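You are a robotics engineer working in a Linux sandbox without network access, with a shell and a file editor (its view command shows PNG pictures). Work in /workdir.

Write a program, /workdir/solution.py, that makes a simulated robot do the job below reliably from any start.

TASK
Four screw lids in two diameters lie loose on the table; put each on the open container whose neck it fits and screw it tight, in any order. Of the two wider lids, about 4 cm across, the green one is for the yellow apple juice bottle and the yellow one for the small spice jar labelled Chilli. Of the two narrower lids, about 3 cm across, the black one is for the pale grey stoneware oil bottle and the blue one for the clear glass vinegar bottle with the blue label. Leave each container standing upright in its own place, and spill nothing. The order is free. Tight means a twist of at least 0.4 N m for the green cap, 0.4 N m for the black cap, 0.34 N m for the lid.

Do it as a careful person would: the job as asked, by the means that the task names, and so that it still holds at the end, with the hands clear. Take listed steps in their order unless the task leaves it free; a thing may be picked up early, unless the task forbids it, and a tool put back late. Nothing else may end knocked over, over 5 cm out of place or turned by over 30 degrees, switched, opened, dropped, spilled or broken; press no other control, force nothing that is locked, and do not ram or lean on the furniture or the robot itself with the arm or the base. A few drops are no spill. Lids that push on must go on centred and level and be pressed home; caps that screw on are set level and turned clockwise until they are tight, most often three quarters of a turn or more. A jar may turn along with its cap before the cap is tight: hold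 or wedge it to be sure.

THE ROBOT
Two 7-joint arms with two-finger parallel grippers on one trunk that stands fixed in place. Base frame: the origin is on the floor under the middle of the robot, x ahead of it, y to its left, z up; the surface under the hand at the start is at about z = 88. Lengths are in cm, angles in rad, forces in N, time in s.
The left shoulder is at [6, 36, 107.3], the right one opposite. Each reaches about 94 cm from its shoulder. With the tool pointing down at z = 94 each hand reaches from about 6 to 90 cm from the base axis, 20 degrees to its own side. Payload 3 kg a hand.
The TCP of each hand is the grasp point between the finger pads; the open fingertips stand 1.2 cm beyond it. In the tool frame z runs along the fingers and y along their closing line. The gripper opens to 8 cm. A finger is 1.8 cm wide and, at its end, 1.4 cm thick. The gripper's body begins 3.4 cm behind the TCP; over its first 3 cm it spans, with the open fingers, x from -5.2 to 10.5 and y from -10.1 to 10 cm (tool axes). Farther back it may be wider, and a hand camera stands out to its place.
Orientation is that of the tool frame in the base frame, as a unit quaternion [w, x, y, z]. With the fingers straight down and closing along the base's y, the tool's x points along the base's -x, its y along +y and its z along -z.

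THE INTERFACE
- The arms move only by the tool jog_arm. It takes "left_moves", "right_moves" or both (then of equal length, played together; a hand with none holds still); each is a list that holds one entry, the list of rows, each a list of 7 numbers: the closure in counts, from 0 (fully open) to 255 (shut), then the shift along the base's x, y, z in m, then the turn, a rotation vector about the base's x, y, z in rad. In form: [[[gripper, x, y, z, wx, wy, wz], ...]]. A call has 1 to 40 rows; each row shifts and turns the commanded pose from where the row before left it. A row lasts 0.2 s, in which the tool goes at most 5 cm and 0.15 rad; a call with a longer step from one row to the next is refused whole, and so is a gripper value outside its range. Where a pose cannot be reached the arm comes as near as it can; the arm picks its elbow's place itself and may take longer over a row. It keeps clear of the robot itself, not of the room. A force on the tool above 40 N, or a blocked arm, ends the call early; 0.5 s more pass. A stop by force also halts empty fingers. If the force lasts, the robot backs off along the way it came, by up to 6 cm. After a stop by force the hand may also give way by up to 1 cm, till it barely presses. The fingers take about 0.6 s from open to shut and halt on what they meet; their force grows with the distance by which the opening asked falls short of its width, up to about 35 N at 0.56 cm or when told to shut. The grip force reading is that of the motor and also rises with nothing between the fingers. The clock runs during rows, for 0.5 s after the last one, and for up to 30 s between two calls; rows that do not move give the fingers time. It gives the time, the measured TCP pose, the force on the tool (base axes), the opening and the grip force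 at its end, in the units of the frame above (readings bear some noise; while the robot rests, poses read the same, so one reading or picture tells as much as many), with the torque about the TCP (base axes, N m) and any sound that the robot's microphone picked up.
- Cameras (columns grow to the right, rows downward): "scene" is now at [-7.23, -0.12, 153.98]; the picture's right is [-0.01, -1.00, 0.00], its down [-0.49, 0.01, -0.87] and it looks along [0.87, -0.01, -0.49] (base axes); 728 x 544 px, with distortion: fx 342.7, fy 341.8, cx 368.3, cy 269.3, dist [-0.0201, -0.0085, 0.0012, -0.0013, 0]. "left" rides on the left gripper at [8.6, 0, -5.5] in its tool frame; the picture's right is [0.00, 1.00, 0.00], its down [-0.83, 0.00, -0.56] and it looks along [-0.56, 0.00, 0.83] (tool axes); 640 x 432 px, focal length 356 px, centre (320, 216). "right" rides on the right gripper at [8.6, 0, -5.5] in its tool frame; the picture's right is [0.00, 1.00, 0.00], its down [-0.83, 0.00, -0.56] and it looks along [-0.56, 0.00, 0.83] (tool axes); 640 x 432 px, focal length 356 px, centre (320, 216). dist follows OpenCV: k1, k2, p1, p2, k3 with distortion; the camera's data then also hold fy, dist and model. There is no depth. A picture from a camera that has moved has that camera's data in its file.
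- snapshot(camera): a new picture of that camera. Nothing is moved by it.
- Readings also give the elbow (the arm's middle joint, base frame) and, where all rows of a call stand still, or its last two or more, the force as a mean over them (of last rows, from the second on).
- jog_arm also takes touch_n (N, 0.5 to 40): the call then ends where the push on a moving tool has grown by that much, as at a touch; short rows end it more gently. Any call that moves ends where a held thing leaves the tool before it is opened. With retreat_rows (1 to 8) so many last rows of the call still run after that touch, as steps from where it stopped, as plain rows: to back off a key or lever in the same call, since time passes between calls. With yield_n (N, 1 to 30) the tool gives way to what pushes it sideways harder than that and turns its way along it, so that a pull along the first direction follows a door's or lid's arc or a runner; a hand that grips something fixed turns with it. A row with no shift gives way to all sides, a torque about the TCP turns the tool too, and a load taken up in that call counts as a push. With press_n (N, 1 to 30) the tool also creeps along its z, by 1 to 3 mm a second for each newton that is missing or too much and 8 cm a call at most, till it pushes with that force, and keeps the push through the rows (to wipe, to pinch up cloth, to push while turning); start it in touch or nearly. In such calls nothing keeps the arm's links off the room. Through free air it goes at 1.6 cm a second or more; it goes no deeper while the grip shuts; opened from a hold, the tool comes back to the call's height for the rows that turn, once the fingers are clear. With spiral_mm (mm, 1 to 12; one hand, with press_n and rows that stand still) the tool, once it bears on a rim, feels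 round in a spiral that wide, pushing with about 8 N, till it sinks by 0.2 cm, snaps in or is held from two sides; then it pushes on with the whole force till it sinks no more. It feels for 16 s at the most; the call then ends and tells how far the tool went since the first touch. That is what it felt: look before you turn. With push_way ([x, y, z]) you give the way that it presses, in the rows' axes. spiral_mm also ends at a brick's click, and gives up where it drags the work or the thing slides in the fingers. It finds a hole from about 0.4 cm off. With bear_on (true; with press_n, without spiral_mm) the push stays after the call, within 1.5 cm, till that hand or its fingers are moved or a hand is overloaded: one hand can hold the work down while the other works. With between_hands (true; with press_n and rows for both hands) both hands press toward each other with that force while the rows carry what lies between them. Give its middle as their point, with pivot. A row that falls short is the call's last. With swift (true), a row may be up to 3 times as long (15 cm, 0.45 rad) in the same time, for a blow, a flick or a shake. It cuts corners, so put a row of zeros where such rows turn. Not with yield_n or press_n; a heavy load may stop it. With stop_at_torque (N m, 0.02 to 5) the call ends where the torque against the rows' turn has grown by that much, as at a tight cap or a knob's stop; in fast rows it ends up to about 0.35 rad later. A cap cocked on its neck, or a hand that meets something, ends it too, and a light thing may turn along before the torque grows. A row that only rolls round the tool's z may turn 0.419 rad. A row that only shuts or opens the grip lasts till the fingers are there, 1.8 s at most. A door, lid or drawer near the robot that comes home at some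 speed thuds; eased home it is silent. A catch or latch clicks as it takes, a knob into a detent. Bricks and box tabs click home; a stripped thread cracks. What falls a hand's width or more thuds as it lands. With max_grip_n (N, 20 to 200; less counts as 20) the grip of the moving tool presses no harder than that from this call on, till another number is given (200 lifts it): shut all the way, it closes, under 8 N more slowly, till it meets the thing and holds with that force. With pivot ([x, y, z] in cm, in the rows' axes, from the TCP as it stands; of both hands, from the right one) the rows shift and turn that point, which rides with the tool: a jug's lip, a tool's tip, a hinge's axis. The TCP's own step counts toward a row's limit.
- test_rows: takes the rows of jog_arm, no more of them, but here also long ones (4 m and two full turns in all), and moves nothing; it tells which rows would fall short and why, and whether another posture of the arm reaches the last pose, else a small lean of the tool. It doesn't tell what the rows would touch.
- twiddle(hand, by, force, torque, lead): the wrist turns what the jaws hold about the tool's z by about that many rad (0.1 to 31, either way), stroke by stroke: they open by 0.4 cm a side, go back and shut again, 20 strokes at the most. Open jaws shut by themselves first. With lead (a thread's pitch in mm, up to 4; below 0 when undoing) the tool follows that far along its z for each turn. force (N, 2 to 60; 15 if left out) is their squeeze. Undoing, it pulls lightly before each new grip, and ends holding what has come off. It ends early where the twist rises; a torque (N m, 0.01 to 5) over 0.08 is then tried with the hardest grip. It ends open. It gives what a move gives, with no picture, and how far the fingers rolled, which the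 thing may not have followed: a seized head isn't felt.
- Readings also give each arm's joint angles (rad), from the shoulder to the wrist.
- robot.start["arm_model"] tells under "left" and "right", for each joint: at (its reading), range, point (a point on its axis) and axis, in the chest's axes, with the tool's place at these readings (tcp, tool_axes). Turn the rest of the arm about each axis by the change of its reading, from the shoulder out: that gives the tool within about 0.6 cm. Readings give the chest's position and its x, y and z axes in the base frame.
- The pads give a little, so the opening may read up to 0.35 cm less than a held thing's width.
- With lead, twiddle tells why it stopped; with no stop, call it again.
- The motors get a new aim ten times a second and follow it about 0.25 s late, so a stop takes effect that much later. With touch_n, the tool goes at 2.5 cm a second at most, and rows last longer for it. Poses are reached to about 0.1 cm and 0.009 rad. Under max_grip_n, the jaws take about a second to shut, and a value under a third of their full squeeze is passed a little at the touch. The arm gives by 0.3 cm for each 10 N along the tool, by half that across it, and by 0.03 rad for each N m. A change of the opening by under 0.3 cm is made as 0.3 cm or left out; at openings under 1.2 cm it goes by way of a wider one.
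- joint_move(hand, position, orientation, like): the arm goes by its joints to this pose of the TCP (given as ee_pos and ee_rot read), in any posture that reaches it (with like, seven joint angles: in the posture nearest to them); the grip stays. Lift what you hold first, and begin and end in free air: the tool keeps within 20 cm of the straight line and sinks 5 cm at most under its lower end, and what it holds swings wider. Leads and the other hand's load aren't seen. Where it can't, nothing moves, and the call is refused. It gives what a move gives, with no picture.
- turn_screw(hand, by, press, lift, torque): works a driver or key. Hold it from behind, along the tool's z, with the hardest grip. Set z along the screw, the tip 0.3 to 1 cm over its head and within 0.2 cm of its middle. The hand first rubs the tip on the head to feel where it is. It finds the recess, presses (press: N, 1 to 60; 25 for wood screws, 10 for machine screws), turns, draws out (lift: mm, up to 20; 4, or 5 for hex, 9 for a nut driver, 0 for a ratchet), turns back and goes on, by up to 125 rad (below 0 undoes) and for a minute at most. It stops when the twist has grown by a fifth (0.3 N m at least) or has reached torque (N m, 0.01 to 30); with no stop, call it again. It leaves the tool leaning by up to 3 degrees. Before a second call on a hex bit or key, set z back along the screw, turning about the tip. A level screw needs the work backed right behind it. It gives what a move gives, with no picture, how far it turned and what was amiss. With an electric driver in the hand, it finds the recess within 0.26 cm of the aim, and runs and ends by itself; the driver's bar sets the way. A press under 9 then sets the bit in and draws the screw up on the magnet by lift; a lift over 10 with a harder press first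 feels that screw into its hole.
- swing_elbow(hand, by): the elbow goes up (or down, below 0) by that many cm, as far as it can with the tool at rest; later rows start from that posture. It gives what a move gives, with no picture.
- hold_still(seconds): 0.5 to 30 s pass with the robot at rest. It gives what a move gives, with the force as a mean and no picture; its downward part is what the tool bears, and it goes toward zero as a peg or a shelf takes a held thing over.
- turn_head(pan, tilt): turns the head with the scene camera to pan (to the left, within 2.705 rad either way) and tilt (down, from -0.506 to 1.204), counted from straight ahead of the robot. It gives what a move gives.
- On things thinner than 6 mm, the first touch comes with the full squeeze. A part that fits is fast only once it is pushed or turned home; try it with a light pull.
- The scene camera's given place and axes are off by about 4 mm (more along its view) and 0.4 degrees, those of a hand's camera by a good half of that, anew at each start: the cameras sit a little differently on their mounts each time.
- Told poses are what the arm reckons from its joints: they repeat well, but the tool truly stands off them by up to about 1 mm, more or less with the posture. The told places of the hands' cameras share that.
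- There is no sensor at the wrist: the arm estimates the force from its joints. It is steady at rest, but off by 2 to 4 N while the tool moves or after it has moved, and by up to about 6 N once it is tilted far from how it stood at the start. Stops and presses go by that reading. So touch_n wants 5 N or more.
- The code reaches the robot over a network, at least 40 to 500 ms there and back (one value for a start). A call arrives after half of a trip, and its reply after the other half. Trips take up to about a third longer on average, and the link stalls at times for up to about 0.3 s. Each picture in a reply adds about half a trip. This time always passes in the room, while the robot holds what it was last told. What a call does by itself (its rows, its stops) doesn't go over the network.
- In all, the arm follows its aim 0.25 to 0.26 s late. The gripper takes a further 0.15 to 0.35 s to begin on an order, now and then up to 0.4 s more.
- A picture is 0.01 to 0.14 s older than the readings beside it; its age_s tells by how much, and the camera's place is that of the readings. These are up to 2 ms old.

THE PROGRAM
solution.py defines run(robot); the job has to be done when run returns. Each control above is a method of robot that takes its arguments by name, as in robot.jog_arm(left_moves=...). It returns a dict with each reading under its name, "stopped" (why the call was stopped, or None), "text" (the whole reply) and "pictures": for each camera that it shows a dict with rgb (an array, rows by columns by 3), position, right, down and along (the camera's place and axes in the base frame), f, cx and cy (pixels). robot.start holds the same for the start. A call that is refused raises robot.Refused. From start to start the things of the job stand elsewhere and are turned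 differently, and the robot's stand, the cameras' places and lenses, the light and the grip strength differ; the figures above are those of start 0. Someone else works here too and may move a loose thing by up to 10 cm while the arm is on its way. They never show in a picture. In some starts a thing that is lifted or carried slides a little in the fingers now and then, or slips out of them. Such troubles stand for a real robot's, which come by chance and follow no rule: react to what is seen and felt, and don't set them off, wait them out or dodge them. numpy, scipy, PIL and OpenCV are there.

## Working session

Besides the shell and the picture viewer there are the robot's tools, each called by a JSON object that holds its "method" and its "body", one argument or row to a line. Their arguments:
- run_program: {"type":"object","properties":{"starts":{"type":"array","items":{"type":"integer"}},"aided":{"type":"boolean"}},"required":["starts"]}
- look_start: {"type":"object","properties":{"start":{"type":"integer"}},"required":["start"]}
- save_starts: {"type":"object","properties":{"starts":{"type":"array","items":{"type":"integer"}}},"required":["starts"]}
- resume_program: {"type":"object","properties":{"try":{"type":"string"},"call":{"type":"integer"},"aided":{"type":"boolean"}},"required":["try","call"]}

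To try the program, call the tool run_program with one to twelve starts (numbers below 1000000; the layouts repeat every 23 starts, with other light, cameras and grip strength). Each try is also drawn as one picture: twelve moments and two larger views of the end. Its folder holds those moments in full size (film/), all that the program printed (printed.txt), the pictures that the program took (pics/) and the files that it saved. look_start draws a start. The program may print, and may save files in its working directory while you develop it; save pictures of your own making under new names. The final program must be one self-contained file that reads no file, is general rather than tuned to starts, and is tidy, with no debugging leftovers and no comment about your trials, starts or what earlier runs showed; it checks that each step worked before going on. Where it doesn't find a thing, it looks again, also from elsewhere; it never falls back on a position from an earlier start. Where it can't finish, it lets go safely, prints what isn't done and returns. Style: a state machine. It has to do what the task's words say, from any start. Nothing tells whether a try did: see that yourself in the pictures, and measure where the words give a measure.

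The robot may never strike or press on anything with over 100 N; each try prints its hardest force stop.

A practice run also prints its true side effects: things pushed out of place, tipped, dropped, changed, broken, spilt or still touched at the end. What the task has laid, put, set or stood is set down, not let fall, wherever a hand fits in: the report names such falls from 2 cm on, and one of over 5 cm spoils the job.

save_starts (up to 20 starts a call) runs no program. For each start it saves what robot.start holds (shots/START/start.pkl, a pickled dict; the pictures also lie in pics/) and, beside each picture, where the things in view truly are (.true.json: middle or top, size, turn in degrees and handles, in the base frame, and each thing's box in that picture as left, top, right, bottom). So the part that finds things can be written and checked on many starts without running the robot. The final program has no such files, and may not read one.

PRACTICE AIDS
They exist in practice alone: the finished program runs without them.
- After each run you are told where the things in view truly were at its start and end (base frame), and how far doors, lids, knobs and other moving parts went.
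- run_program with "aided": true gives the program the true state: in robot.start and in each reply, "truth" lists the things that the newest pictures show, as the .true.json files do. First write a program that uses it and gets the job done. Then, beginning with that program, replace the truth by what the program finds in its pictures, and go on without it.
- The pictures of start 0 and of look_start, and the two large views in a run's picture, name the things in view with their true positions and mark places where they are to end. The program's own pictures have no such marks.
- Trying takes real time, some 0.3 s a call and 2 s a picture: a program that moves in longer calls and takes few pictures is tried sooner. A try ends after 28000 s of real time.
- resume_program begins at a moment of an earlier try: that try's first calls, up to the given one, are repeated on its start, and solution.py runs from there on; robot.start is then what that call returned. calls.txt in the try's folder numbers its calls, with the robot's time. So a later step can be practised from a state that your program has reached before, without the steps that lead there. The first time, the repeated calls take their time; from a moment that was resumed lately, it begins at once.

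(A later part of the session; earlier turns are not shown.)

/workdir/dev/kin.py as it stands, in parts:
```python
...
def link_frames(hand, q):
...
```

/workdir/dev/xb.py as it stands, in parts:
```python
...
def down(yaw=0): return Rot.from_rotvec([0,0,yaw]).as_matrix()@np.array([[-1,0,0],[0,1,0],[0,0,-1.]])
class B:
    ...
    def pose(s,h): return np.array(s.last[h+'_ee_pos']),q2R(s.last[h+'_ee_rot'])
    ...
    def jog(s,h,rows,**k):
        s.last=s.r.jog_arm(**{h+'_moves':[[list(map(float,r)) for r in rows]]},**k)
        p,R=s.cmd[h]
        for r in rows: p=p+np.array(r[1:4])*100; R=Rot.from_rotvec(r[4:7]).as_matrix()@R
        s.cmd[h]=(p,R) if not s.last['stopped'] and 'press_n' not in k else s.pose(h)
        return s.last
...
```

{"method": "resume_program", "body": {
  "try": "runs/006_start1",
  "call": 42,
  "aided": true
}}

```text
start 1: the program ran to its end; ended at 129 s after 28 calls; force stops 0; side effects: oil bottle is still touched; oil bottle/cap is still touched; picture: runs/007_start1/film.png
truly, at the start (base frame, cm): apple juice bottle middle [54.5, 34.2, 97.9], turned 88.0 degrees; stoneware oil bottle middle [60.2, 5.6, 98.6], turned 96.0 degrees; condiment bottle middle [53.0, -34.8, 99.6], turned 36.0 degrees; spice jar middle [49.1, -12.2, 93.0], turned 35.0 degrees
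truly, at the end (base frame, cm): apple juice bottle middle [54.5, 34.2, 97.9], turned 88.0 degrees; stoneware oil bottle middle [60.4, 5.5, 98.7], turned 95.0 degrees; condiment bottle middle [53.0, -34.8, 99.6], turned 36.0 degrees; spice jar middle [49.1, -12.2, 93.0], turned 35.0 degrees; black cap middle [60.6, 5.4, 108.9], turned 66.0 degrees; lid middle [50.0, -4.0, 88.9], turned -90.0 degrees; green cap middle [50.0, 25.0, 88.8], turned -90.0 degrees; lid middle [50.0, -18.0, 88.9], turned -90.0 degrees; pitted cherry middle [86.4, 10.7, 91.6], turned 8.0 degrees; pitted cherry middle [87.0, 8.4, 91.6], turned 37.0 degrees; pitted cherry middle [86.5, 13.4, 91.6], turned 70.0 degrees; pitted cherry middle [89.2, 10.2, 91.6], turned -40.0 degrees; pitted cherry middle [88.7, 13.0, 91.6], turned -64.0 degrees; pitted cherry middle [88.2, 15.6, 91.6], turned -13.0 degrees; pitted cherry middle [90.7, 14.4, 91.6], turned -142.0 degrees; pitted cherry middle [91.8, 11.9, 91.7], turned -120.0 degrees
7 1. ] Tz -0.55 w 7.14 | bottle 96.0 cap 79.0 z 108.9  []
small | l [ 60.19   5.53 109.62] yaw 2.883 F [-1.1  0.8  5.4] Tz 0.49 w 3.07 | r [59.56  5.53 95.99] yaw -3.060 F [1.2 0.7 1.1] Tz -0.62 w 7.14 | bottle 96.0 cap 76.0 z 108.9  []
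small | l [ 60.17   5.54 109.64] yaw 2.826 F [-1.9  0.2  5.3] Tz 0.41 w 3.07 | r [59.56  5.53 95.99] yaw -3.062 F [1.3 0.8 1. ] Tz -0.68 w 7.14 | bottle 95.0 cap 74.0 z 108.9  []
small | l [ 60.18   5.52 109.65] yaw 2.765 F [-3.1  1.6  5.9] Tz 0.42 w 3.07 | r [59.56  5.52 95.98] yaw -3.060 F [2.9 0.4 1.2] Tz -0.65 w 7.14 | bottle 95.0 cap 74.0 z 108.9  []
small | l [ 60.2    5.53 109.66] yaw 2.702 F [-3.2  2.8  7.4] Tz 0.40 w 3.03 | r [59.59  5.51 95.99] yaw -3.058 F [ 4.1 -0.5  0.6] Tz -0.56 w 7.14 | bottle 95.0 cap 74.0 z 108.9  []
small | l [ 60.21   5.6  109.65] yaw 2.647 F [-3.3  2.1  6.1] Tz 0.65 w 3.03 | r [59.6   5.52 95.99] yaw -3.062 F [4.7 1.1 2. ] Tz -0.68 w 7.14 | bottle 95.0 cap 72.0 z 108.9  []
small | l [ 60.22   5.58 109.64] yaw 2.590 F [-4.   3.   5.8] Tz 0.57 w 3.03 | r [59.6   5.51 96.  ] yaw -3.064 F [5.6 0.9 3.4] Tz -0.61 w 7.14 | bottle 95.0 cap 69.0 z 108.9  []
small | l [ 60.21   5.6  109.64] yaw 2.528 F [-2.2  2.2  4.8] Tz 0.74 w 3.03 | r [59.6   5.51 95.99] yaw -3.064 F [5.4 1.7 2.9] Tz -0.70 w 7.14 | bottle 95.0 cap 66.0 z 108.9  []
small | l [ 60.24   5.51 109.67] yaw 2.475 F [-2.3  2.7  8.5] Tz 0.94 w 3.03 | r [59.63  5.48 96.04] yaw -3.071 F [5.7 1.7 2.1] Tz -0.92 w 7.14 | bottle 95.0 cap 66.0 z 108.9  []
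small | l [ 60.23   5.6  109.67] yaw 2.416 F [-3.7  3.1  7.1] Tz 0.96 w 3.03 | r [59.65  5.48 96.05] yaw -3.071 F [5.  0.8 1.6] Tz -0.86 w 7.14 | bottle 95.0 cap 66.0 z 108.9  []
t: 128.4
left_ee_pos: [60.23, 5.6, 109.67]
left_ee_rot: [-0.002, 0.935, -0.355, 0.001]
left_ft_force: [-3.7, 3.1, 7.1]
left_wrist_torque: [-0.04, -0.15, 0.96]
left_grip_width: 3.03
left_grasp_force: 44.0
left_joint angles: [-0.365, 0.353, 1.005, 1.724, -0.319, 1.239, -3.149]
left_elbow: [22.49, 34.9, 135.41]
right_ee_pos: [59.65, 5.48, 96.05]
right_ee_rot: [-0.028, 0.706, 0.022, 0.707]
right_ft_force: [5.0, 0.8, 1.6]
right_wrist_torque: [0.44, -0.23, -0.86]
right_grip_width: 7.14
right_grasp_force: 43.9
right_joint angles: [0.527, 0.485, 0.319, 2.117, -2.363, 1.258, -0.485]
right_elbow: [23.4, -22.91, 131.6]
left joints allow a turn about the tool's z of: [0.698, -5.411]
chest position: [-0.03, 0.01, 107.31]
chest axes: [[1.0, 0.0, 0.0002], [0.0, 1.0, -0.0001], [-0.0002, 0.0001, 1.0]]
head pan, tilt: [-0.005, 0.808]
```

```bash
cd /workdir; cut -c1-330 $(ls -d runs/* | tail -1)/printed.txt | head -30
```

```text
go l t 89.7 [60.2, 5.5, 110.59] z [ 0.001 -0.002 -1.   ] yaw 1.198 F [-1.0, -0.4, 1.0] T [-0.03, -0.02, -0.03] w 3.07 43.5 q7 1.784  []
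above | l [ 60.2    5.5  110.59] yaw 1.198 F [-1.  -0.4  1. ] Tz -0.03 w 3.07 | r [59.53  5.52 95.98] yaw -3.043 F [1.3 0.9 0.8] Tz -0.06 w 7.14 | bottle 96.0 cap -21.0 z 109.9  []
press | l [ 60.16   5.53 109.88] yaw 1.198 F [-1.8  1.9  8.6] Tz 0.07 w 3.07 | r [59.53  5.51 95.98] yaw -3.044 F [ 1.9 -0.9  1.8] Tz 0.13 w 7.14 | bottle 96.0 cap -21.0 z 109.1  []
turn | l [ 60.21   5.48 109.8 ] yaw -0.058 F [-2.   2.2  6.7] Tz -0.00 w 3.07 | r [59.53  5.51 95.98] yaw -3.044 F [ 1.9 -1.2  1.9] Tz 0.11 w 7.14 | bottle 96.0 cap -93.0 z 109.1  []
turn | l [ 60.17   5.44 109.72] yaw -1.315 F [-1.5  1.8  7. ] Tz -0.04 w 3.07 | r [59.53  5.51 95.98] yaw -3.044 F [ 1.8 -1.3  1.9] Tz 0.09 w 7.14 | bottle 96.0 cap -166.0 z 109.0  []
turn | l [ 60.13   5.49 109.62] yaw -2.574 F [-2.7  3.2  6.3] Tz -0.12 w 3.07 | r [59.54  5.5  95.98] yaw -3.044 F [ 2.3 -2.4  1.8] Tz 0.27 w 7.14 | bottle 96.0 cap 122.0 z 108.9  []
small | l [ 60.15   5.54 109.62] yaw -2.639 F [-3.5 -0.4  5.9] Tz 0.00 w 3.07 | r [59.55  5.52 95.99] yaw -3.044 F [ 1.5 -2.4  2.1] Tz 0.24 w 7.14 | bottle 96.0 cap 119.0 z 108.9  []
small | l [ 60.17   5.53 109.62] yaw -2.698 F [-3.1  0.2  5.6] Tz 0.00 w 3.07 | r [59.55  5.52 95.99] yaw -3.041 F [ 2.5 -1.1  1.3] Tz 0.14 w 7.14 | bottle 96.0 cap 116.0 z 108.9  []
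small | l [ 60.16   5.54 109.61] yaw -2.759 F [-3.2  1.2  6.3] Tz -0.10 w 3.07 | r [59.55  5.52 95.99] yaw -3.043 F [ 2.  -1.1  1.3] Tz 0.03 w 7.14 | bottle 96.0 cap 112.0 z 108.9  []
small | l [ 60.12   5.51 109.64] yaw -2.818 F [-1.7  2.6  5.4] Tz -0.03 w 3.07 | r [59.54  5.52 95.98] yaw -3.045 F [ 2.3 -0.9  1. ] Tz -0.02 w 7.14 | bottle 96.0 cap 109.0 z 108.9  []
small | l [ 60.16   5.52 109.64] yaw -2.879 F [-2.9  1.6  5.7] Tz -0.05 w 3.07 | r [59.56  5.52 95.99] yaw -3.043 F [ 2.6 -0.3  1.5] Tz 0.09 w 7.14 | bottle 96.0 cap 106.0 z 108.9  []
small | l [ 60.11   5.54 109.64] yaw -2.937 F [-1.4  0.8  6.1] Tz -0.02 w 3.07 | r [59.54  5.53 95.99] yaw -3.041 F [3.9 0.7 0.9] Tz 0.10 w 7.14 | bottle 96.0 cap 102.0 z 108.9  []
small | l [ 60.16   5.52 109.63] yaw -2.999 F [-2.5  1.3  5.8] Tz -0.07 w 3.07 | r [59.56  5.52 95.99] yaw -3.043 F [3.3 0.3 1.6] Tz 0.18 w 7.14 | bottle 96.0 cap 98.0 z 108.9  []
small | l [ 60.17   5.49 109.63] yaw -3.056 F [-3.5  2.9  6.7] Tz -0.10 w 3.07 | r [59.56  5.51 95.99] yaw -3.044 F [ 4.1 -0.1  1. ] Tz 0.08 w 7.14 | bottle 96.0 cap 95.0 z 108.9  []
small | l [ 60.13   5.5  109.62] yaw -3.114 F [-1.3  0.6  5.6] Tz 0.15 w 3.07 | r [59.54  5.51 95.98] yaw -3.047 F [ 3.8 -0.9  1.7] Tz -0.10 w 7.14 | bottle 96.0 cap 92.0 z 108.9  []
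small | l [ 60.2    5.53 109.62] yaw 3.112 F [-3.2  3.2  5.3] Tz 0.06 w 3.07 | r [59.56  5.52 95.99] yaw -3.048 F [3.6 1.  1. ] Tz -0.27 w 7.14 | bottle 96.0 cap 89.0 z 108.9  []
small | l [ 60.21   5.55 109.63] yaw 3.058 F [-2.4  1.   6.3] Tz 0.21 w 3.07 | r [59.56  5.53 95.99] yaw -3.052 F [1.8 0.6 2.7] Tz -0.41 w 7.14 | bottle 96.0 cap 85.0 z 108.9  []
small | l [ 60.21   5.52 109.62] yaw 2.997 F [-0.7  1.8  5.7] Tz 0.24 w 3.07 | r [59.56  5.52 95.99] yaw -3.055 F [2.3 1.1 1.8] Tz -0.48 w 7.14 | bottle 96.0 cap 82.0 z 108.9  []
small | l [ 60.21   5.54 109.62] yaw 2.945 F [-2.2  1.2  5.4] Tz 0.42 w 3.07 | r [59.56  5.53 95.99] yaw -3.057 F [1.2 0.7 1. ] Tz -0.55 w 7.14 | bottle 96.0 cap 79.0 z 108.9  []
small | l [ 60.19   5.53 109.62] yaw 2.883 F [-1.1  0.8  5.4] Tz 0.49 w 3.07 | r [59.56  5.53 95.99] yaw -3.060 F [1.2 0.7 1.1] Tz -0.62 w 7.14 | bottle 96.0 cap 76.0 z 108.9  []
small | l [ 60.17   5.54 109.64] yaw 2.826 F [-1.9  0.2  5.3] Tz 0.41 w 3.07 | r [59.56  5.53 95.99] yaw -3.062 F [1.3 0.8 1. ] Tz -0.68 w 7.14 | bottle 95.0 cap 74.0 z 108.9  []
small | l [ 60.18   5.52 109.65] yaw 2.765 F [-3.1  1.6  5.9] Tz 0.42 w 3.07 | r [59.56  5.52 95.98] yaw -3.060 F [2.9 0.4 1.2] Tz -0.65 w 7.14 | bottle 95.0 cap 74.0 z 108.9  []
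small | l [ 60.2    5.53 109.66] yaw 2.702 F [-3.2  2.8  7.4] Tz 0.40 w 3.03 | r [59.59  5.51 95.99] yaw -3.058 F [ 4.1 -0.5  0.6] Tz -0.56 w 7.14 | bottle 95.0 cap 74.0 z 108.9  []
small | l [ 60.21   5.6  109.65] yaw 2.647 F [-3.3  2.1  6.1] Tz 0.65 w 3.03 | r [59.6   5.52 95.99] yaw -3.062 F [4.7 1.1 2. ] Tz -0.68 w 7.14 | bottle 95.0 cap 72.0 z 108.9  []
small | l [ 60.22   5.58 109.64] yaw 2.590 F [-4.   3.   5.8] Tz 0.57 w 3.03 | r [59.6   5.51 96.  ] yaw -3.064 F [5.6 0.9 3.4] Tz -0.61 w 7.14 | bottle 95.0 cap 69.0 z 108.9  []
small | l [ 60.21   5.6  109.64] yaw 2.528 F [-2.2  2.2  4.8] Tz 0.74 w 3.03 | r [59.6   5.51 95.99] yaw -3.064 F [5.4 1.7 2.9] Tz -0.70 w 7.14 | bottle 95.0 cap 66.0 z 108.9  []
small | l [ 60.24   5.51 109.67] yaw 2.475 F [-2.3  2.7  8.5] Tz 0.94 w 3.03 | r [59.63  5.48 96.04] yaw -3.071 F [5.7 1.7 2.1] Tz -0.92 w 7.14 | bottle 95.0 cap 66.0 z 108.9  []
small | l [ 60.23   5.6  109.67] yaw 2.416 F [-3.7  3.1  7.1] Tz 0.96 w 3.03 | r [59.65  5.48 96.05] yaw -3.071 F [5.  0.8 1.6] Tz -0.86 w 7.14 | bottle 95.0 cap 66.0 z 108.9  []
t: 128.4
left_ee_pos: [60.23, 5.6, 109.67]
```

```bash
cd /workdir; cat > solution.py <<'E'
import sys; sys.path.insert(0,'/workdir/dev')
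from xb import *
def run(robot):
    b=B(robot); h='left'; c=np.array([60.2,5.5,0])
    b.last=robot.hold_still(seconds=0.5); b.cmd={k:b.pose(k) for k in b.cmd}; b.g={'left':255,'right':255}
    def both(tag):
        l=b.last; out=tag
        for k in ('left','right'):
            p,R=b.pose(k); F=np.array(l[k+'_ft_force']); T=np.array(l[k+'_wrist_torque'])+np.cross((p-c)/100,F)
            out+=f" | {k[0]} {p} F {F} Tz {T[2]:.2f}"
        tt={t['name'][:5]:t for t in l['truth']}
        if 'stone' in tt and 'black' in tt: out+=f" | bottle {tt['stone']['centre']} {tt['stone']['tilt']} cap {tt['black']['centre']} {tt['black']['tilt']}"
        print(out,(l['stopped'] or '')[:250])
    def settle(p):
        for i in range(2):
            b.cmd[h]=b.pose(h); p0,R0=b.cmd[h]; d=np.array(p)-p0; w=Rot.from_matrix(down(1.2)@R0.T).as_rotvec()
            b.jog(h,[[255,*(d/200),*(w/2)]]*2)
    for off in [(0,0),(0.1,0),(0.2,0),(0.3,0),(0.45,0),(0,0.1),(0,0.2),(0,0.3),(0,0.45)]:
        settle([60.2+off[0],5.5+off[1],112.5]); settle([60.2+off[0],5.5+off[1],111.2]); both(f'above {off}')
        b.jog(h,[[255,0,0,0,0,0,0]]*8,press_n=6); both('   press')
        if b.pose(h)[0][2]>110.2:
            b.jog(h,[[255,0,0,0,0,0,0]]*3,press_n=8,spiral_mm=6); both('   spiral'); print('      ',b.last['t'],b.last['text'].splitlines()[-1])
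        b.jog(h,[[255,0,0,0.01,0,0,0]]*2)
E
```

```text
(no output)
```

{"method": "resume_program", "body": {
  "try": "runs/006_start1",
  "call": 42,
  "aided": true
}}

```text
start 1: the program ran to its end; ended at 248 s after 64 calls; force stops 0; side effects: oil bottle is still touched; oil bottle/cap is still touched; picture: runs/008_start1/film.png
truly, at the start (base frame, cm): apple juice bottle middle [54.5, 34.2, 97.9], turned 88.0 degrees; stoneware oil bottle middle [60.2, 5.6, 98.6], turned 96.0 degrees; condiment bottle middle [53.0, -34.8, 99.6], turned 36.0 degrees; spice jar middle [49.1, -12.2, 93.0], turned 35.0 degrees
truly, at the end (base frame, cm): apple juice bottle middle [54.5, 34.2, 97.9], turned 88.0 degrees; stoneware oil bottle middle [60.0, 5.6, 98.7], turned 97.0 degrees; condiment bottle middle [53.0, -34.8, 99.6], turned 36.0 degrees; spice jar middle [49.1, -12.2, 93.0], turned 35.0 degrees; black cap middle [60.0, 5.7, 111.2], turned -22.0 degrees; green cap middle [50.0, 25.0, 88.8], turned -90.0 degrees; lid middle [50.0, -18.0, 88.9], turned -90.0 degrees; pitted cherry middle [86.4, 10.7, 91.6], turned 8.0 degrees; pitted cherry middle [87.0, 8.4, 91.6], turned 37.0 degrees; pitted cherry middle [86.5, 13.4, 91.6], turned 70.0 degrees; pitted cherry middle [89.2, 10.2, 91.6], turned -40.0 degrees; pitted cherry middle [88.7, 13.0, 91.6], turned -64.0 degrees; pitted cherry middle [88.2, 15.6, 91.6], turned -13.0 degrees; pitted cherry middle [90.7, 14.4, 91.6], turned -142.0 degrees; pitted cherry middle [91.8, 11.9, 91.7], turned -120.0 degrees; pitted cherry middle [91.2, 17.0, 91.6], turned -104.0 degrees
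des; the commanded pose is now the measured one
       197.7 stopped in row 3 (left hand): it sank and bears again, or is held from two sides; the commanded pose is now the measured one
above (0, 0.2) | l [ 60.17   5.63 111.23] F [-0.8  1.   0. ] Tz -0.13 | r [59.4   5.58 95.92] F [0.2 1.2 1.7] Tz 0.10 | bottle [60.1, 5.6, 98.7] 0 cap [60.2, 5.7, 110.5] 0 
   press | l [ 60.22   5.62 110.84] F [-1.2  1.7  7. ] Tz -0.18 | r [59.39  5.57 95.91] F [0.1 0.5 0.5] Tz 0.14 | bottle [60.1, 5.6, 98.7] 0 cap [60.2, 5.7, 110.1] 0 
   spiral | l [ 60.04   5.54 109.88] F [0.  1.5 1.2] Tz -0.11 | r [59.44  5.55 95.91] F [1.2 0.6 0.5] Tz -0.23 | bottle [60.1, 5.6, 98.7] 0 cap [60.1, 5.6, 109.2] 0 stopped in row 3 (left hand): it sank and bears again, or is held from two sides; the commanded pose is now the measured one
       212.6 stopped in row 3 (left hand): it sank and bears again, or is held from two sides; the commanded pose is now the measured one
above (0, 0.3) | l [ 60.2    5.76 111.12] F [-1.8  0.4  0.1] Tz 0.02 | r [59.37  5.56 95.88] F [1.  0.5 1.2] Tz 0.01 | bottle [60.1, 5.6, 98.7] 0 cap [60.2, 5.8, 110.4] 0 
   press | l [ 60.21   5.75 110.83] F [-1.8  0.7  5.8] Tz -0.06 | r [59.37  5.56 95.88] F [1.2 0.2 1.1] Tz 0.01 | bottle [60.1, 5.6, 98.6] 0 cap [60.3, 5.8, 110.1] 0 
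   spiral | l [ 60.01   5.54 109.91] F [-0.5  0.3  0.3] Tz -0.07 | r [59.4   5.56 95.88] F [1.7 1.9 0.2] Tz -0.18 | bottle [60.1, 5.6, 98.7] 0 cap [60.0, 5.6, 109.2] 0 stopped in row 3 (left hand): it sank and bears again, or is held from two sides; the commanded pose is now the measured one
       227.4 stopped in row 3 (left hand): it sank and bears again, or is held from two sides; the commanded pose is now the measured one
above (0, 0.45) | l [ 60.25   5.99 111.23] F [-1.6  0.1 -1.4] Tz -0.14 | r [59.36  5.57 95.86] F [-0.3  0.3  2.2] Tz -0.03 | bottle [60.0, 5.6, 98.7] 0 cap [60.3, 6.0, 110.5] 0 
   press | l [ 60.26   5.97 110.83] F [-1.4  1.5  5.7] Tz -0.04 | r [59.37  5.57 95.86] F [0.2 0.1 1.7] Tz -0.03 | bottle [60.0, 5.6, 98.7] 0 cap [60.3, 6.0, 110.1] 0 
   spiral | l [ 59.99   5.62 109.9 ] F [-0.5 -0.8  0. ] Tz -0.11 | r [59.36  5.6  95.86] F [1.1 0.9 0.4] Tz 0.05 | bottle [60.0, 5.7, 98.7] 0 cap [60.0, 5.7, 109.2] 0 stopped in row 3 (left hand): it sank and bears again, or is held from two sides; the commanded pose is now the measured one
       246.1 stopped in row 3 (left hand): it sank and bears again, or is held from two sides; the commanded pose is now the measured one
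```

```bash
cd /workdir; cut -c1-430 $(ls -d runs/* | tail -1)/printed.txt | head -16
```

```text
above (0, 0) | l [ 60.21   5.47 111.26] F [-0.2  0.6  0.4] Tz -0.11 | r [59.53  5.52 95.98] F [1.2 0.5 0.5] Tz -0.01 | bottle [60.2, 5.6, 98.6] 0 cap [60.2, 5.5, 110.5] 0 
   press | l [ 60.24   5.45 110.81] F [-1.9  0.8  6.9] Tz -0.02 | r [59.53  5.52 95.98] F [1.5 0.5 0.6] Tz -0.00 | bottle [60.2, 5.6, 98.6] 0 cap [60.3, 5.5, 110.1] 0 
   spiral | l [ 60.17   5.58 109.88] F [ 0.6 -0.1 -0.4] Tz -0.10 | r [59.51  5.54 95.98] F [ 2.  -0.2  2.9] Tz 0.21 | bottle [60.2, 5.6, 98.7] 0 cap [60.2, 5.6, 109.2] 0 stopped in row 3 (left hand): it sank and bears again, or is held from two sides; the commanded pose is now the measured one
       99.8 stopped in row 3 (left hand): it sank and bears again, or is held from two sides; the commanded pose is now the measured one
above (0.1, 0) | l [ 60.37   5.55 111.15] F [-0.3  0.   0.5] Tz -0.01 | r [59.5   5.5  95.97] F [ 0.5 -0.4  1.6] Tz -0.03 | bottle [60.2, 5.6, 98.7] 0 cap [60.4, 5.6, 110.4] 1 
   press | l [ 60.34   5.5  110.83] F [-1.2  1.1  4.7] Tz 0.00 | r [59.49  5.49 95.96] F [ 0.5 -0.8  0.7] Tz -0.05 | bottle [60.2, 5.6, 98.6] 0 cap [60.4, 5.5, 110.1] 0 
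   spiral | l [ 60.14   5.62 109.89] F [-1.2  0.   2.3] Tz -0.11 | r [59.5   5.54 95.97] F [1.  1.8 1.2] Tz -0.08 | bottle [60.2, 5.6, 98.7] 0 cap [60.2, 5.7, 109.2] 0 stopped in row 3 (left hand): it sank and bears again, or is held from two sides; the commanded pose is now the measured one
       115.8 stopped in row 3 (left hand): it sank and bears again, or is held from two sides; the commanded pose is now the measured one
above (0.2, 0) | l [ 60.47   5.52 111.22] F [ 0.3  1.2 -0.7] Tz -0.04 | r [59.44  5.53 95.95] F [ 0.5 -0.9  1.6] Tz -0.13 | bottle [60.1, 5.6, 98.7] 0 cap [60.5, 5.6, 110.5] 0 
   press | l [ 60.41   5.51 110.81] F [-1.8  0.6  4.9] Tz -0.06 | r [59.43  5.53 95.95] F [ 0.7 -1.1  0.9] Tz -0.15 | bottle [60.1, 5.6, 98.7] 0 cap [60.5, 5.5, 110.1] 0 
   spiral | l [ 60.1    5.61 109.89] F [-1.1 -0.1  1.4] Tz -0.11 | r [59.43  5.56 95.94] F [2.4 0.7 0.8] Tz 0.16 | bottle [60.1, 5.6, 98.7] 0 cap [60.1, 5.6, 109.2] 0 stopped in row 3 (left hand): it sank and bears again, or is held from two sides; the commanded pose is now the measured one
       134.5 stopped in row 3 (left hand): it sank and bears again, or is held from two sides; the commanded pose is now the measured one
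above (0.3, 0) | l [ 60.51   5.47 111.2 ] F [ 0.   1.3 -0.5] Tz -0.08 | r [59.39  5.56 95.94] F [-0.2 -0.3  1.1] Tz -0.03 | bottle [60.1, 5.6, 98.7] 0 cap [60.5, 5.5, 110.5] 0 
   press | l [ 60.46   5.5  110.83] F [-0.7  1.5  5.7] Tz -0.07 | r [59.38  5.55 95.93] F [-0.2 -1.1  0.4] Tz -0.02 | bottle [60.1, 5.6, 98.7] 0 cap [60.5, 5.5, 110.1] 1 
   spiral | l [ 60.1    5.68 109.9 ] F [-2.  -0.5 -0.6] Tz -0.06 | r [59.43  5.6  95.95] F [1.2 1.1 0.2] Tz 0.00 | bottle [60.1, 5.7, 98.7] 0 cap [60.1, 5.7, 109.2] 0 stopped in row 3 (left hand): it sank and bears again, or is held from two sides; the commanded pose is now the measured one
       154.2 stopped in row 3 (left hand): it sank and bears again, or is held from two sides; the commanded pose is now the measured one
```

```bash
cd /workdir; cat > dev/shape.py <<'E'
from kin import *
from itertools import product
def balls(link,xs,ys,zs,r): return [(link,x,y,z,r) for x,y,z in product(xs,ys,zs)]
ring=np.arange(8)*np.pi/4
SHAPE=np.array(
 [(0,0,-6.5,0,6.5),(0,0,-3,-8,6.3),(1,0,0,6.5,6.5),(1,0,-7,3,6.3),(1,0,-14,0,6),
  (2,0,0,-9,6),(2,4,3,-3,6),(2,8.25,6,0,5.8),(3,0,0,5.5,5.8),(3,-4,5,2.5,6),(3,-8.25,9.5,0,5.8),
  (4,0,0,-24,5.8),(4,0,2,-20,5.5),(4,0,6,-16,4.4),(4,0,8,-11,4),(4,0,8.5,-6,4.2),(4,0,8,0,5.3),(4,0,4,0,5.3),
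  (5,0,0,0.8,5.2),(5,4.5,0,0.5,5.0)]
 +balls(7,[0],[0],[-14,-17.5,-21,-24.5],4.6)+[(7,3*np.cos(a),3*np.sin(a),-12.2,1.5) for a in ring]
 +balls(7,[-1,1],np.linspace(-9.1,9.1,11),[-4.4],1.05)+balls(7,[0],np.linspace(-8,8,7),[-6.7,-9.5],2.3)+balls(7,[0],[-7.5,-4.8,4.8,7.5],[-13],2.4)
 +balls(7,[-4.55],[-1,1],[-5.1,-6.2,-7.3],0.7)+[(7,8.9,0,-6.5,2.0),(7,6.5,0,-7.7,0.8),(7,4.5,0,-8.5,0.8)])
def spheres(h,q):
    F=link_frames(h,q)[:,SHAPE[:,0].astype(int)]
    return np.einsum('nsij,sj->nsi',F[...,:3,:3],SHAPE[:,1:4])+F[...,:3,3],SHAPE[:,4]
E
cat > dev/ov.py <<'E'
import pickle,numpy as np,cv2,sys
sys.path.insert(0,'dev')
from shape import *
log=pickle.load(open('runs/006_start1/log.pkl','rb'))
log2=pickle.load(open('runs/005_start0/log.pkl','rb'))
def draw(c,l,hands):
    im=cv2.resize(c['rgb'],None,fx=1.3,fy=1.3)
    for h in hands:
        P,r=spheres(h,l[h+'_joint angles'])
        for p,rr in zip(P[0],r):
            d=p-c['position']; z=d@c['along']
            if z<8: continue
            t=np.linspace(0,6.3,30); n=d/np.linalg.norm(d); a=np.cross(n,[0.1,0.2,1]); a/=np.linalg.norm(a); b=np.cross(n,a)
            D=d+rr*(np.outer(np.cos(t),a)+np.outer(np.sin(t),b)); z=D@c['along']
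            u=np.c_[c['cx']+c['f']*(D@c['right'])/z,c['cy']+c['f']*(D@c['down'])/z]*1.3
            cv2.polylines(im,[u.astype(np.int32)],False,(255,0,0),1)
    out=np.zeros((707,946,3),np.uint8); out[:im.shape[0],:im.shape[1]]=im; return out
ims=[draw(log[i][2],log[i][1],('left','right')) for i in (5,13)]+[draw(log2[0][2],log2[0][0],('left','right')),draw(log2[0][1],log2[0][0],('right',))]
cv2.imwrite('out/a.png',np.vstack([np.hstack(ims[:2]),np.hstack(ims[2:])])[...,::-1])
E
python3 dev/ov.py
```

```text
(no output)
```

View /workdir/out/a.png

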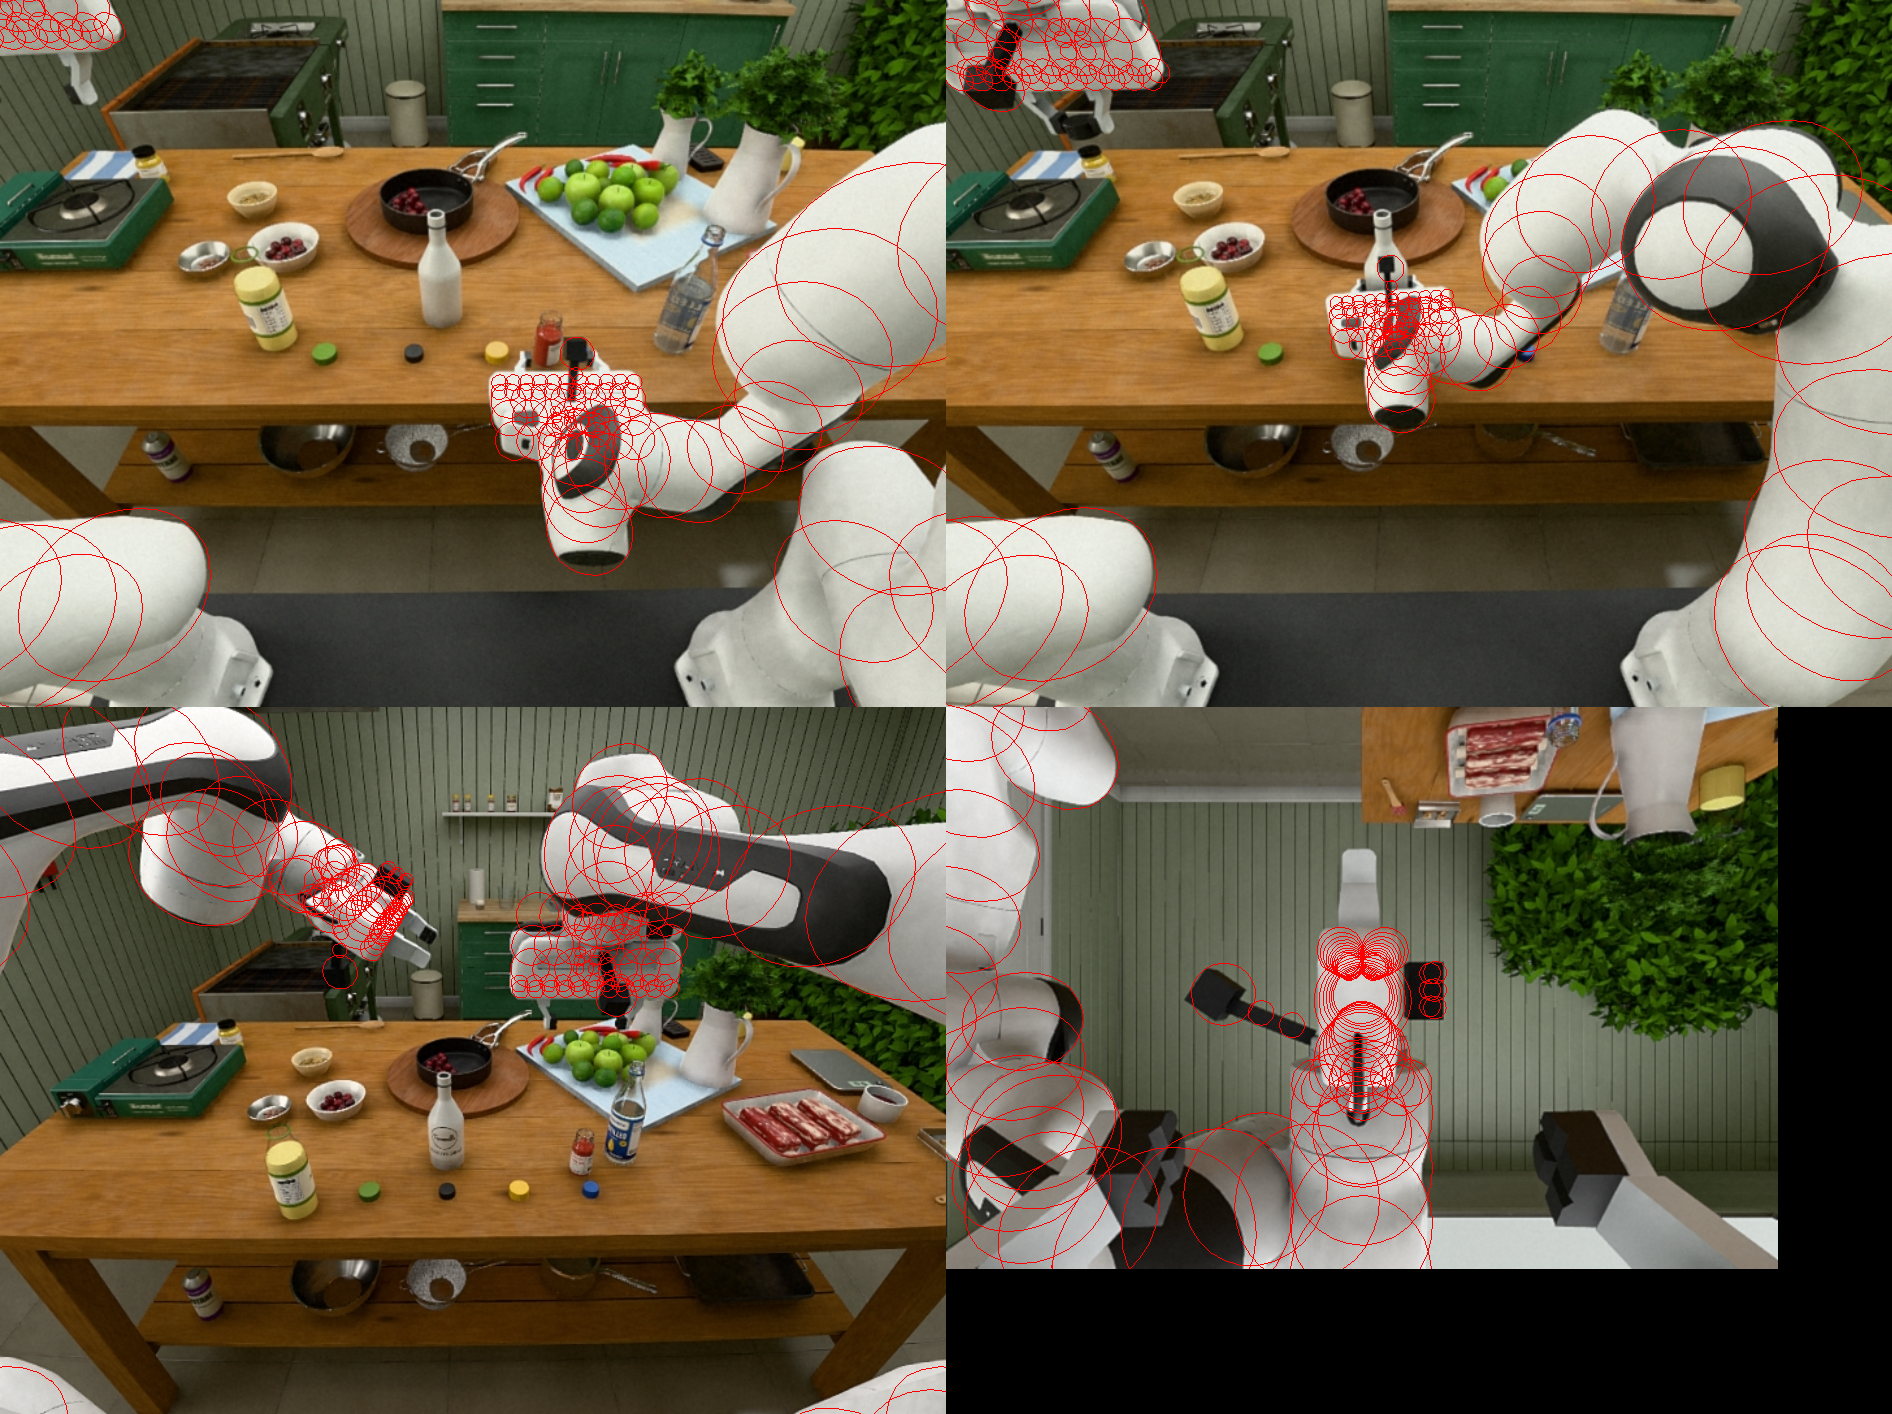

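```bash
cd /workdir; cat > dev/prof.py <<'E'
import pickle,numpy as np,cv2,sys
log=pickle.load(open('runs/006_start1/log.pkl','rb'))
# rectify onto the vertical plane through the axis, facing the camera
ims=[]
for i,xy in ((0,(54.5,34.2)),(2,(60.2,5.6)),(6,(53,-34.8)),(4,(49.1,-12.2))):
    c=log[i][2]; d=np.array(xy)-c['position'][:2]; d/=np.linalg.norm(d); s=np.array([d[1],-d[0],0])
    k=44; U,Z=np.meshgrid(np.arange(-5*k,5*k)/k,24.5-np.arange(0,27*k)/k)
    P=np.array([*xy,88])+U[...,None]*s+Z[...,None]*[0,0,1]-c['position']; z=P@c['along']
    im=cv2.remap(c['rgb'],(c['cx']-.5+c['f']*(P@c['right'])/z).astype('f4'),(c['cy']-.5+c['f']*(P@c['down'])/z).astype('f4'),cv2.INTER_CUBIC)
    for zz in range(0,25):
        y=int((24.5-zz)*k); cv2.putText(im,str(zz),(2,y+4),0,0.45,(255,255,255))
        for u in range(-4,5): cv2.circle(im,(int((u+5)*k),y),1,(0,255,255),-1)
    ims.append(im); print(c['position'])
cv2.imwrite('out/a.png',np.hstack(ims)[...,::-1])
E
python3 dev/prof.py
```

```text
[ 38.34  34.08 119.88]
[ 42.51   3.82 114.68]
[ 37.18 -43.38 116.67]
[ 34.57 -12.16 106.68]
```

View /workdir/out/a.png

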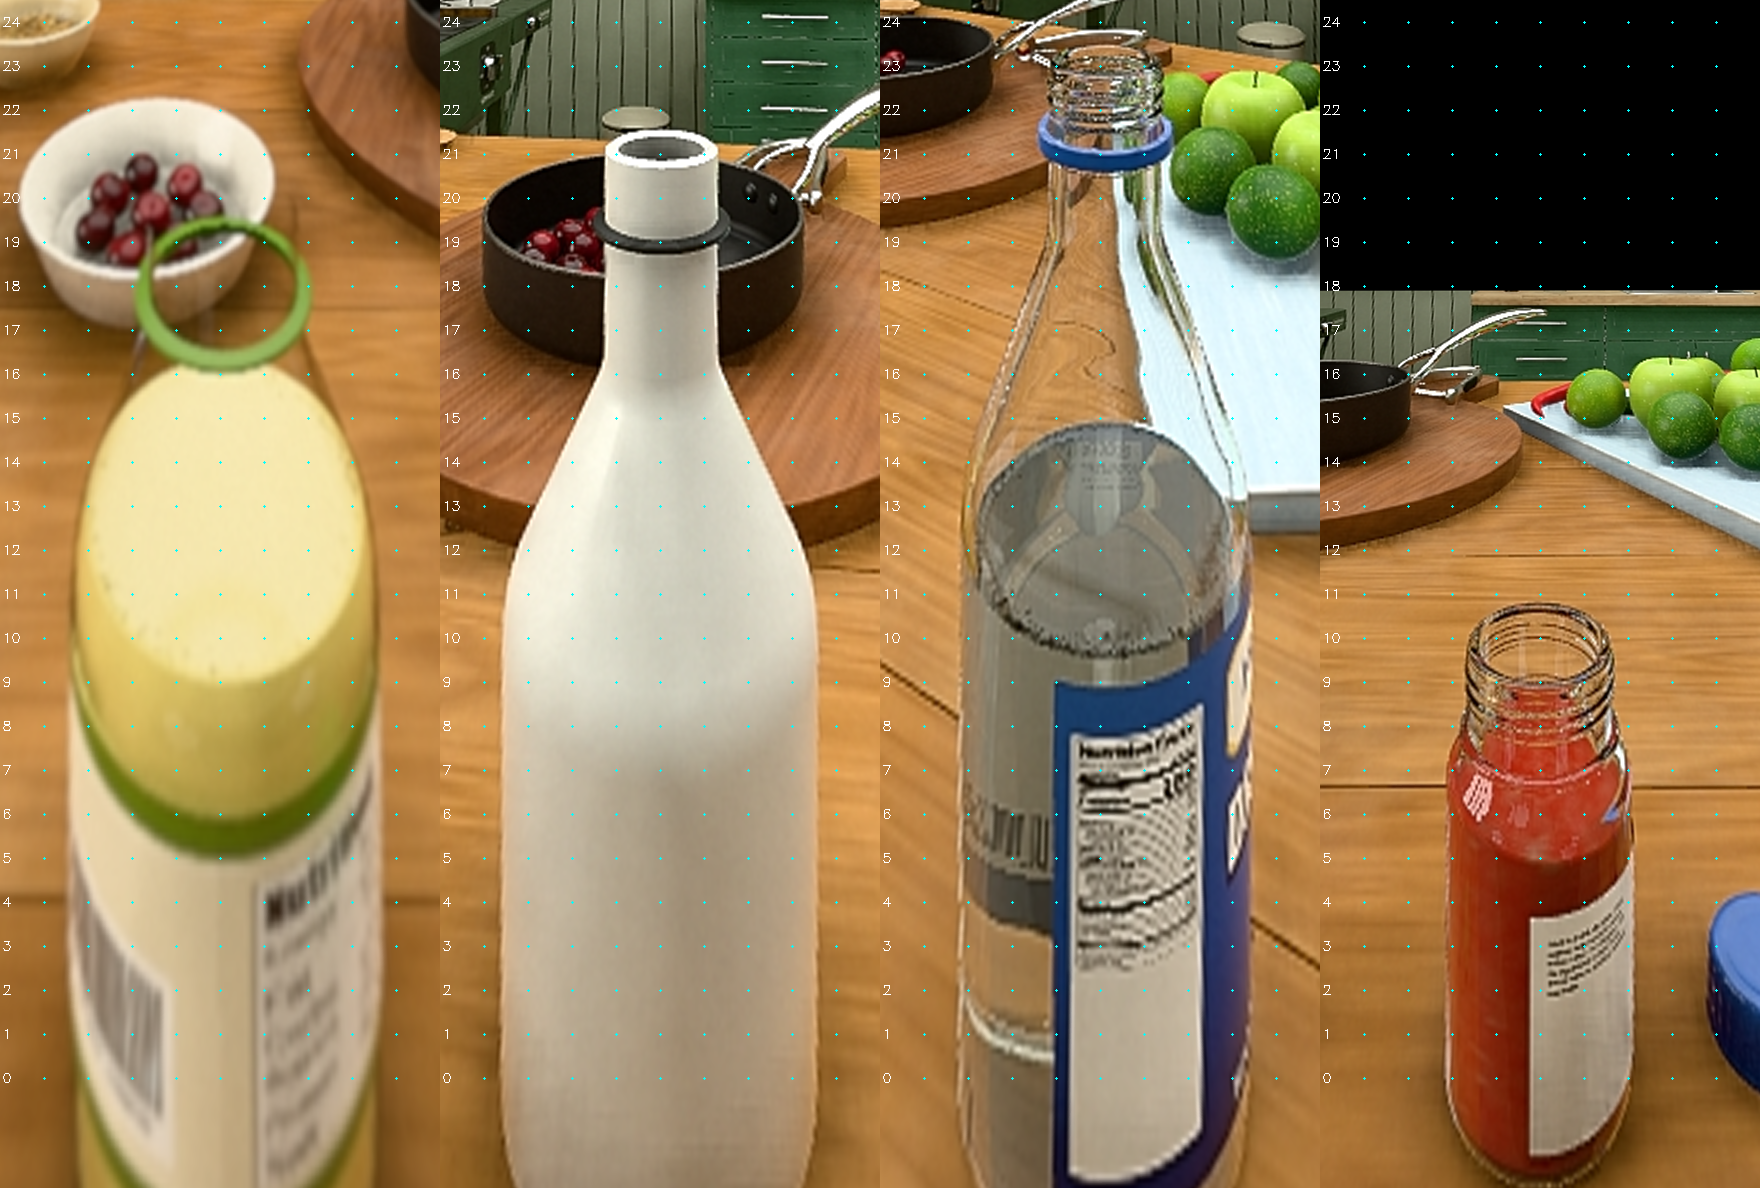

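```bash
cd /workdir; cat > dev/col.py <<'E'
import pickle,json,numpy as np,cv2,glob
def proj(c,P):
    d=np.array(P,float)-c['position']; z=d@c['along']; x=(d@c['right'])/z; y=(d@c['down'])/z
    if 'dist' in c:
        k1,k2,p1,p2,k3=c['dist']; r=x*x+y*y; g=1+k1*r+k2*r*r+k3*r**3
        x,y=x*g+2*p1*x*y+p2*(r+2*x*x),y*g+p1*(r+2*y*y)+2*p2*x*y
    return np.stack([c['cx']+c['f']*x,c['cy']+c.get('fy',c['f'])*y],-1)
def key(t):
    n=t['name']
    if n=='lid': return 'yellow' if t['size'][0]>3.5 else 'blue'
    return {'apple juice bottle':'apple','stoneware oil bottle':'oil','condiment bottle':'vinegar','spice jar':'spice','green cap':'green','black cap':'black'}.get(n)
if __name__=='__main__':
    lay={}
    for s in range(40):
        for c in ('scene','left','right'):
            for t in json.load(open(f'shots/{s}/pics/000_{c}.true.json'))['things']:
                if key(t): lay.setdefault(s%23,{})[key(t)]=t['centre'][:2]
    for k,v in lay.items():
        g=[(v[n][0],v[n][1]-o) for n,o in (('green',20),('black',5),('yellow',-9),('blue',-23)) if n in v][0]
        for n,o in (('green',20),('black',5),('yellow',-9),('blue',-23)): v.setdefault(n,[g[0],g[1]+o])
    json.dump(lay,open('dev/layouts.json','w'))
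    rows={}
    for s in range(40):
        d=pickle.load(open(f'shots/{s}/start.pkl','rb'))
        for cn,c in d['pictures'].items():
            im=cv2.GaussianBlur(c['rgb'],(3,3),0); hsv=cv2.cvtColor(im.astype('f4')/255,cv2.COLOR_RGB2HSV)
            m=(hsv[...,0]>15)&(hsv[...,0]<45)&(hsv[...,1]>0.4)&(hsv[...,2]>0.3)
            wood=np.median(hsv[m],0); rows.setdefault('wood',[]).append([*wood,1])
            for n,h in (('green',1.6),('black',1.6),('yellow',1.8),('blue',1.8),('apple',12.5),('oil',9),('spice',7),('vinegar',12)):
                u=proj(c,[*lay[s%23][n],88+h])
                if 5<u[0]<im.shape[1]-5 and 5<u[1]<(im.shape[0]-5 if cn=='scene' else 305):
                    p=hsv[int(u[1]),int(u[0])]; rows.setdefault(n,[]).append([*p,p[2]/wood[2]])
    np.set_printoptions(precision=2,suppress=True,linewidth=200)
    for n,r in rows.items():
        r=np.array(r); print(n,len(r)); 
        for i,l in enumerate('HSVv'): print('   ',l,np.percentile(r[:,i],[0,3,10,50,90,97,100]))
    print([round(pickle.load(open(f'shots/{s}/start.pkl','rb'))['left_grasp_force'],1) for s in range(10)])
E
python3 dev/col.py
```

```text
wood 120
    H [28.47 29.21 30.   31.26 32.55 33.43 34.46]
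    S [0.59 0.62 0.64 0.69 0.73 0.75 0.76]
    V [0.47 0.51 0.54 0.63 0.7  0.74 0.77]
    v [1. 1. 1. 1. 1. 1. 1.]
green 70
    H [60.   78.29 79.68 83.43 86.25 87.94 92.53]
    S [0.04 0.47 0.5  0.6  0.71 0.74 0.78]
    V [0.44 0.46 0.47 0.56 0.63 0.67 0.71]
    v [0.81 0.83 0.84 0.9  0.95 0.96 1.01]
black 91
    H [  0.   0.  15.  40. 240. 279. 330.]
    S [0.   0.   0.02 0.05 0.19 0.29 0.56]
    V [0.14 0.16 0.18 0.26 0.33 0.39 0.69]
    v [0.25 0.29 0.33 0.42 0.49 0.59 1.02]
yellow 91
    H [37.34 40.4  41.01 43.29 46.85 50.45 56.44]
    S [0.49 0.52 0.54 0.65 0.73 0.78 0.83]
    V [0.78 0.83 0.85 0.96 1.   1.   1.  ]
    v [1.29 1.33 1.4  1.56 1.64 1.68 1.7 ]
blue 76
    H [  2.86 217.21 218.59 220.42 224.07 232.34 236.  ]
    S [0.19 0.24 0.44 0.54 0.64 0.66 0.71]
    V [0.43 0.5  0.57 0.68 0.8  0.83 0.87]
    v [0.65 0.87 1.01 1.12 1.19 1.22 1.36]
apple 72
    H [42.07 44.68 46.67 50.32 59.93 69.29 76.5 ]
    S [0.26 0.28 0.33 0.41 0.47 0.49 0.62]
    V [0.51 0.76 0.82 0.94 1.   1.   1.  ]
    v [0.86 1.14 1.32 1.52 1.61 1.67 1.67]
oil 110
    H [ 18.46  28.54  32.47  42.    71.   116.76 180.  ]
    S [0.02 0.03 0.04 0.09 0.16 0.19 0.23]
    V [0.44 0.5  0.56 0.67 0.79 0.87 0.91]
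    v [0.73 0.85 0.97 1.07 1.23 1.27 1.32]
spice 98
    H [ 6.67  8.38  9.15 11.17 15.74 19.59 27.38]
    S [0.5  0.6  0.68 0.81 0.9  0.93 0.96]
    V [0.35 0.42 0.47 0.56 0.67 0.72 0.77]
    v [0.61 0.72 0.76 0.93 1.02 1.03 1.06]
vinegar 74
    H [ 28.7   31.07  34.28  43.99  90.   174.3  195.  ]
    S [0.03 0.03 0.05 0.18 0.37 0.43 0.49]
    V [0.25 0.28 0.32 0.4  0.49 0.52 0.58]
    v [0.42 0.44 0.53 0.66 0.76 0.81 0.89]
[0.1, 0.0, 0.0, 0.0, 0.1, 0.0, 0.1, 0.0, 0.1, 0.0]
```

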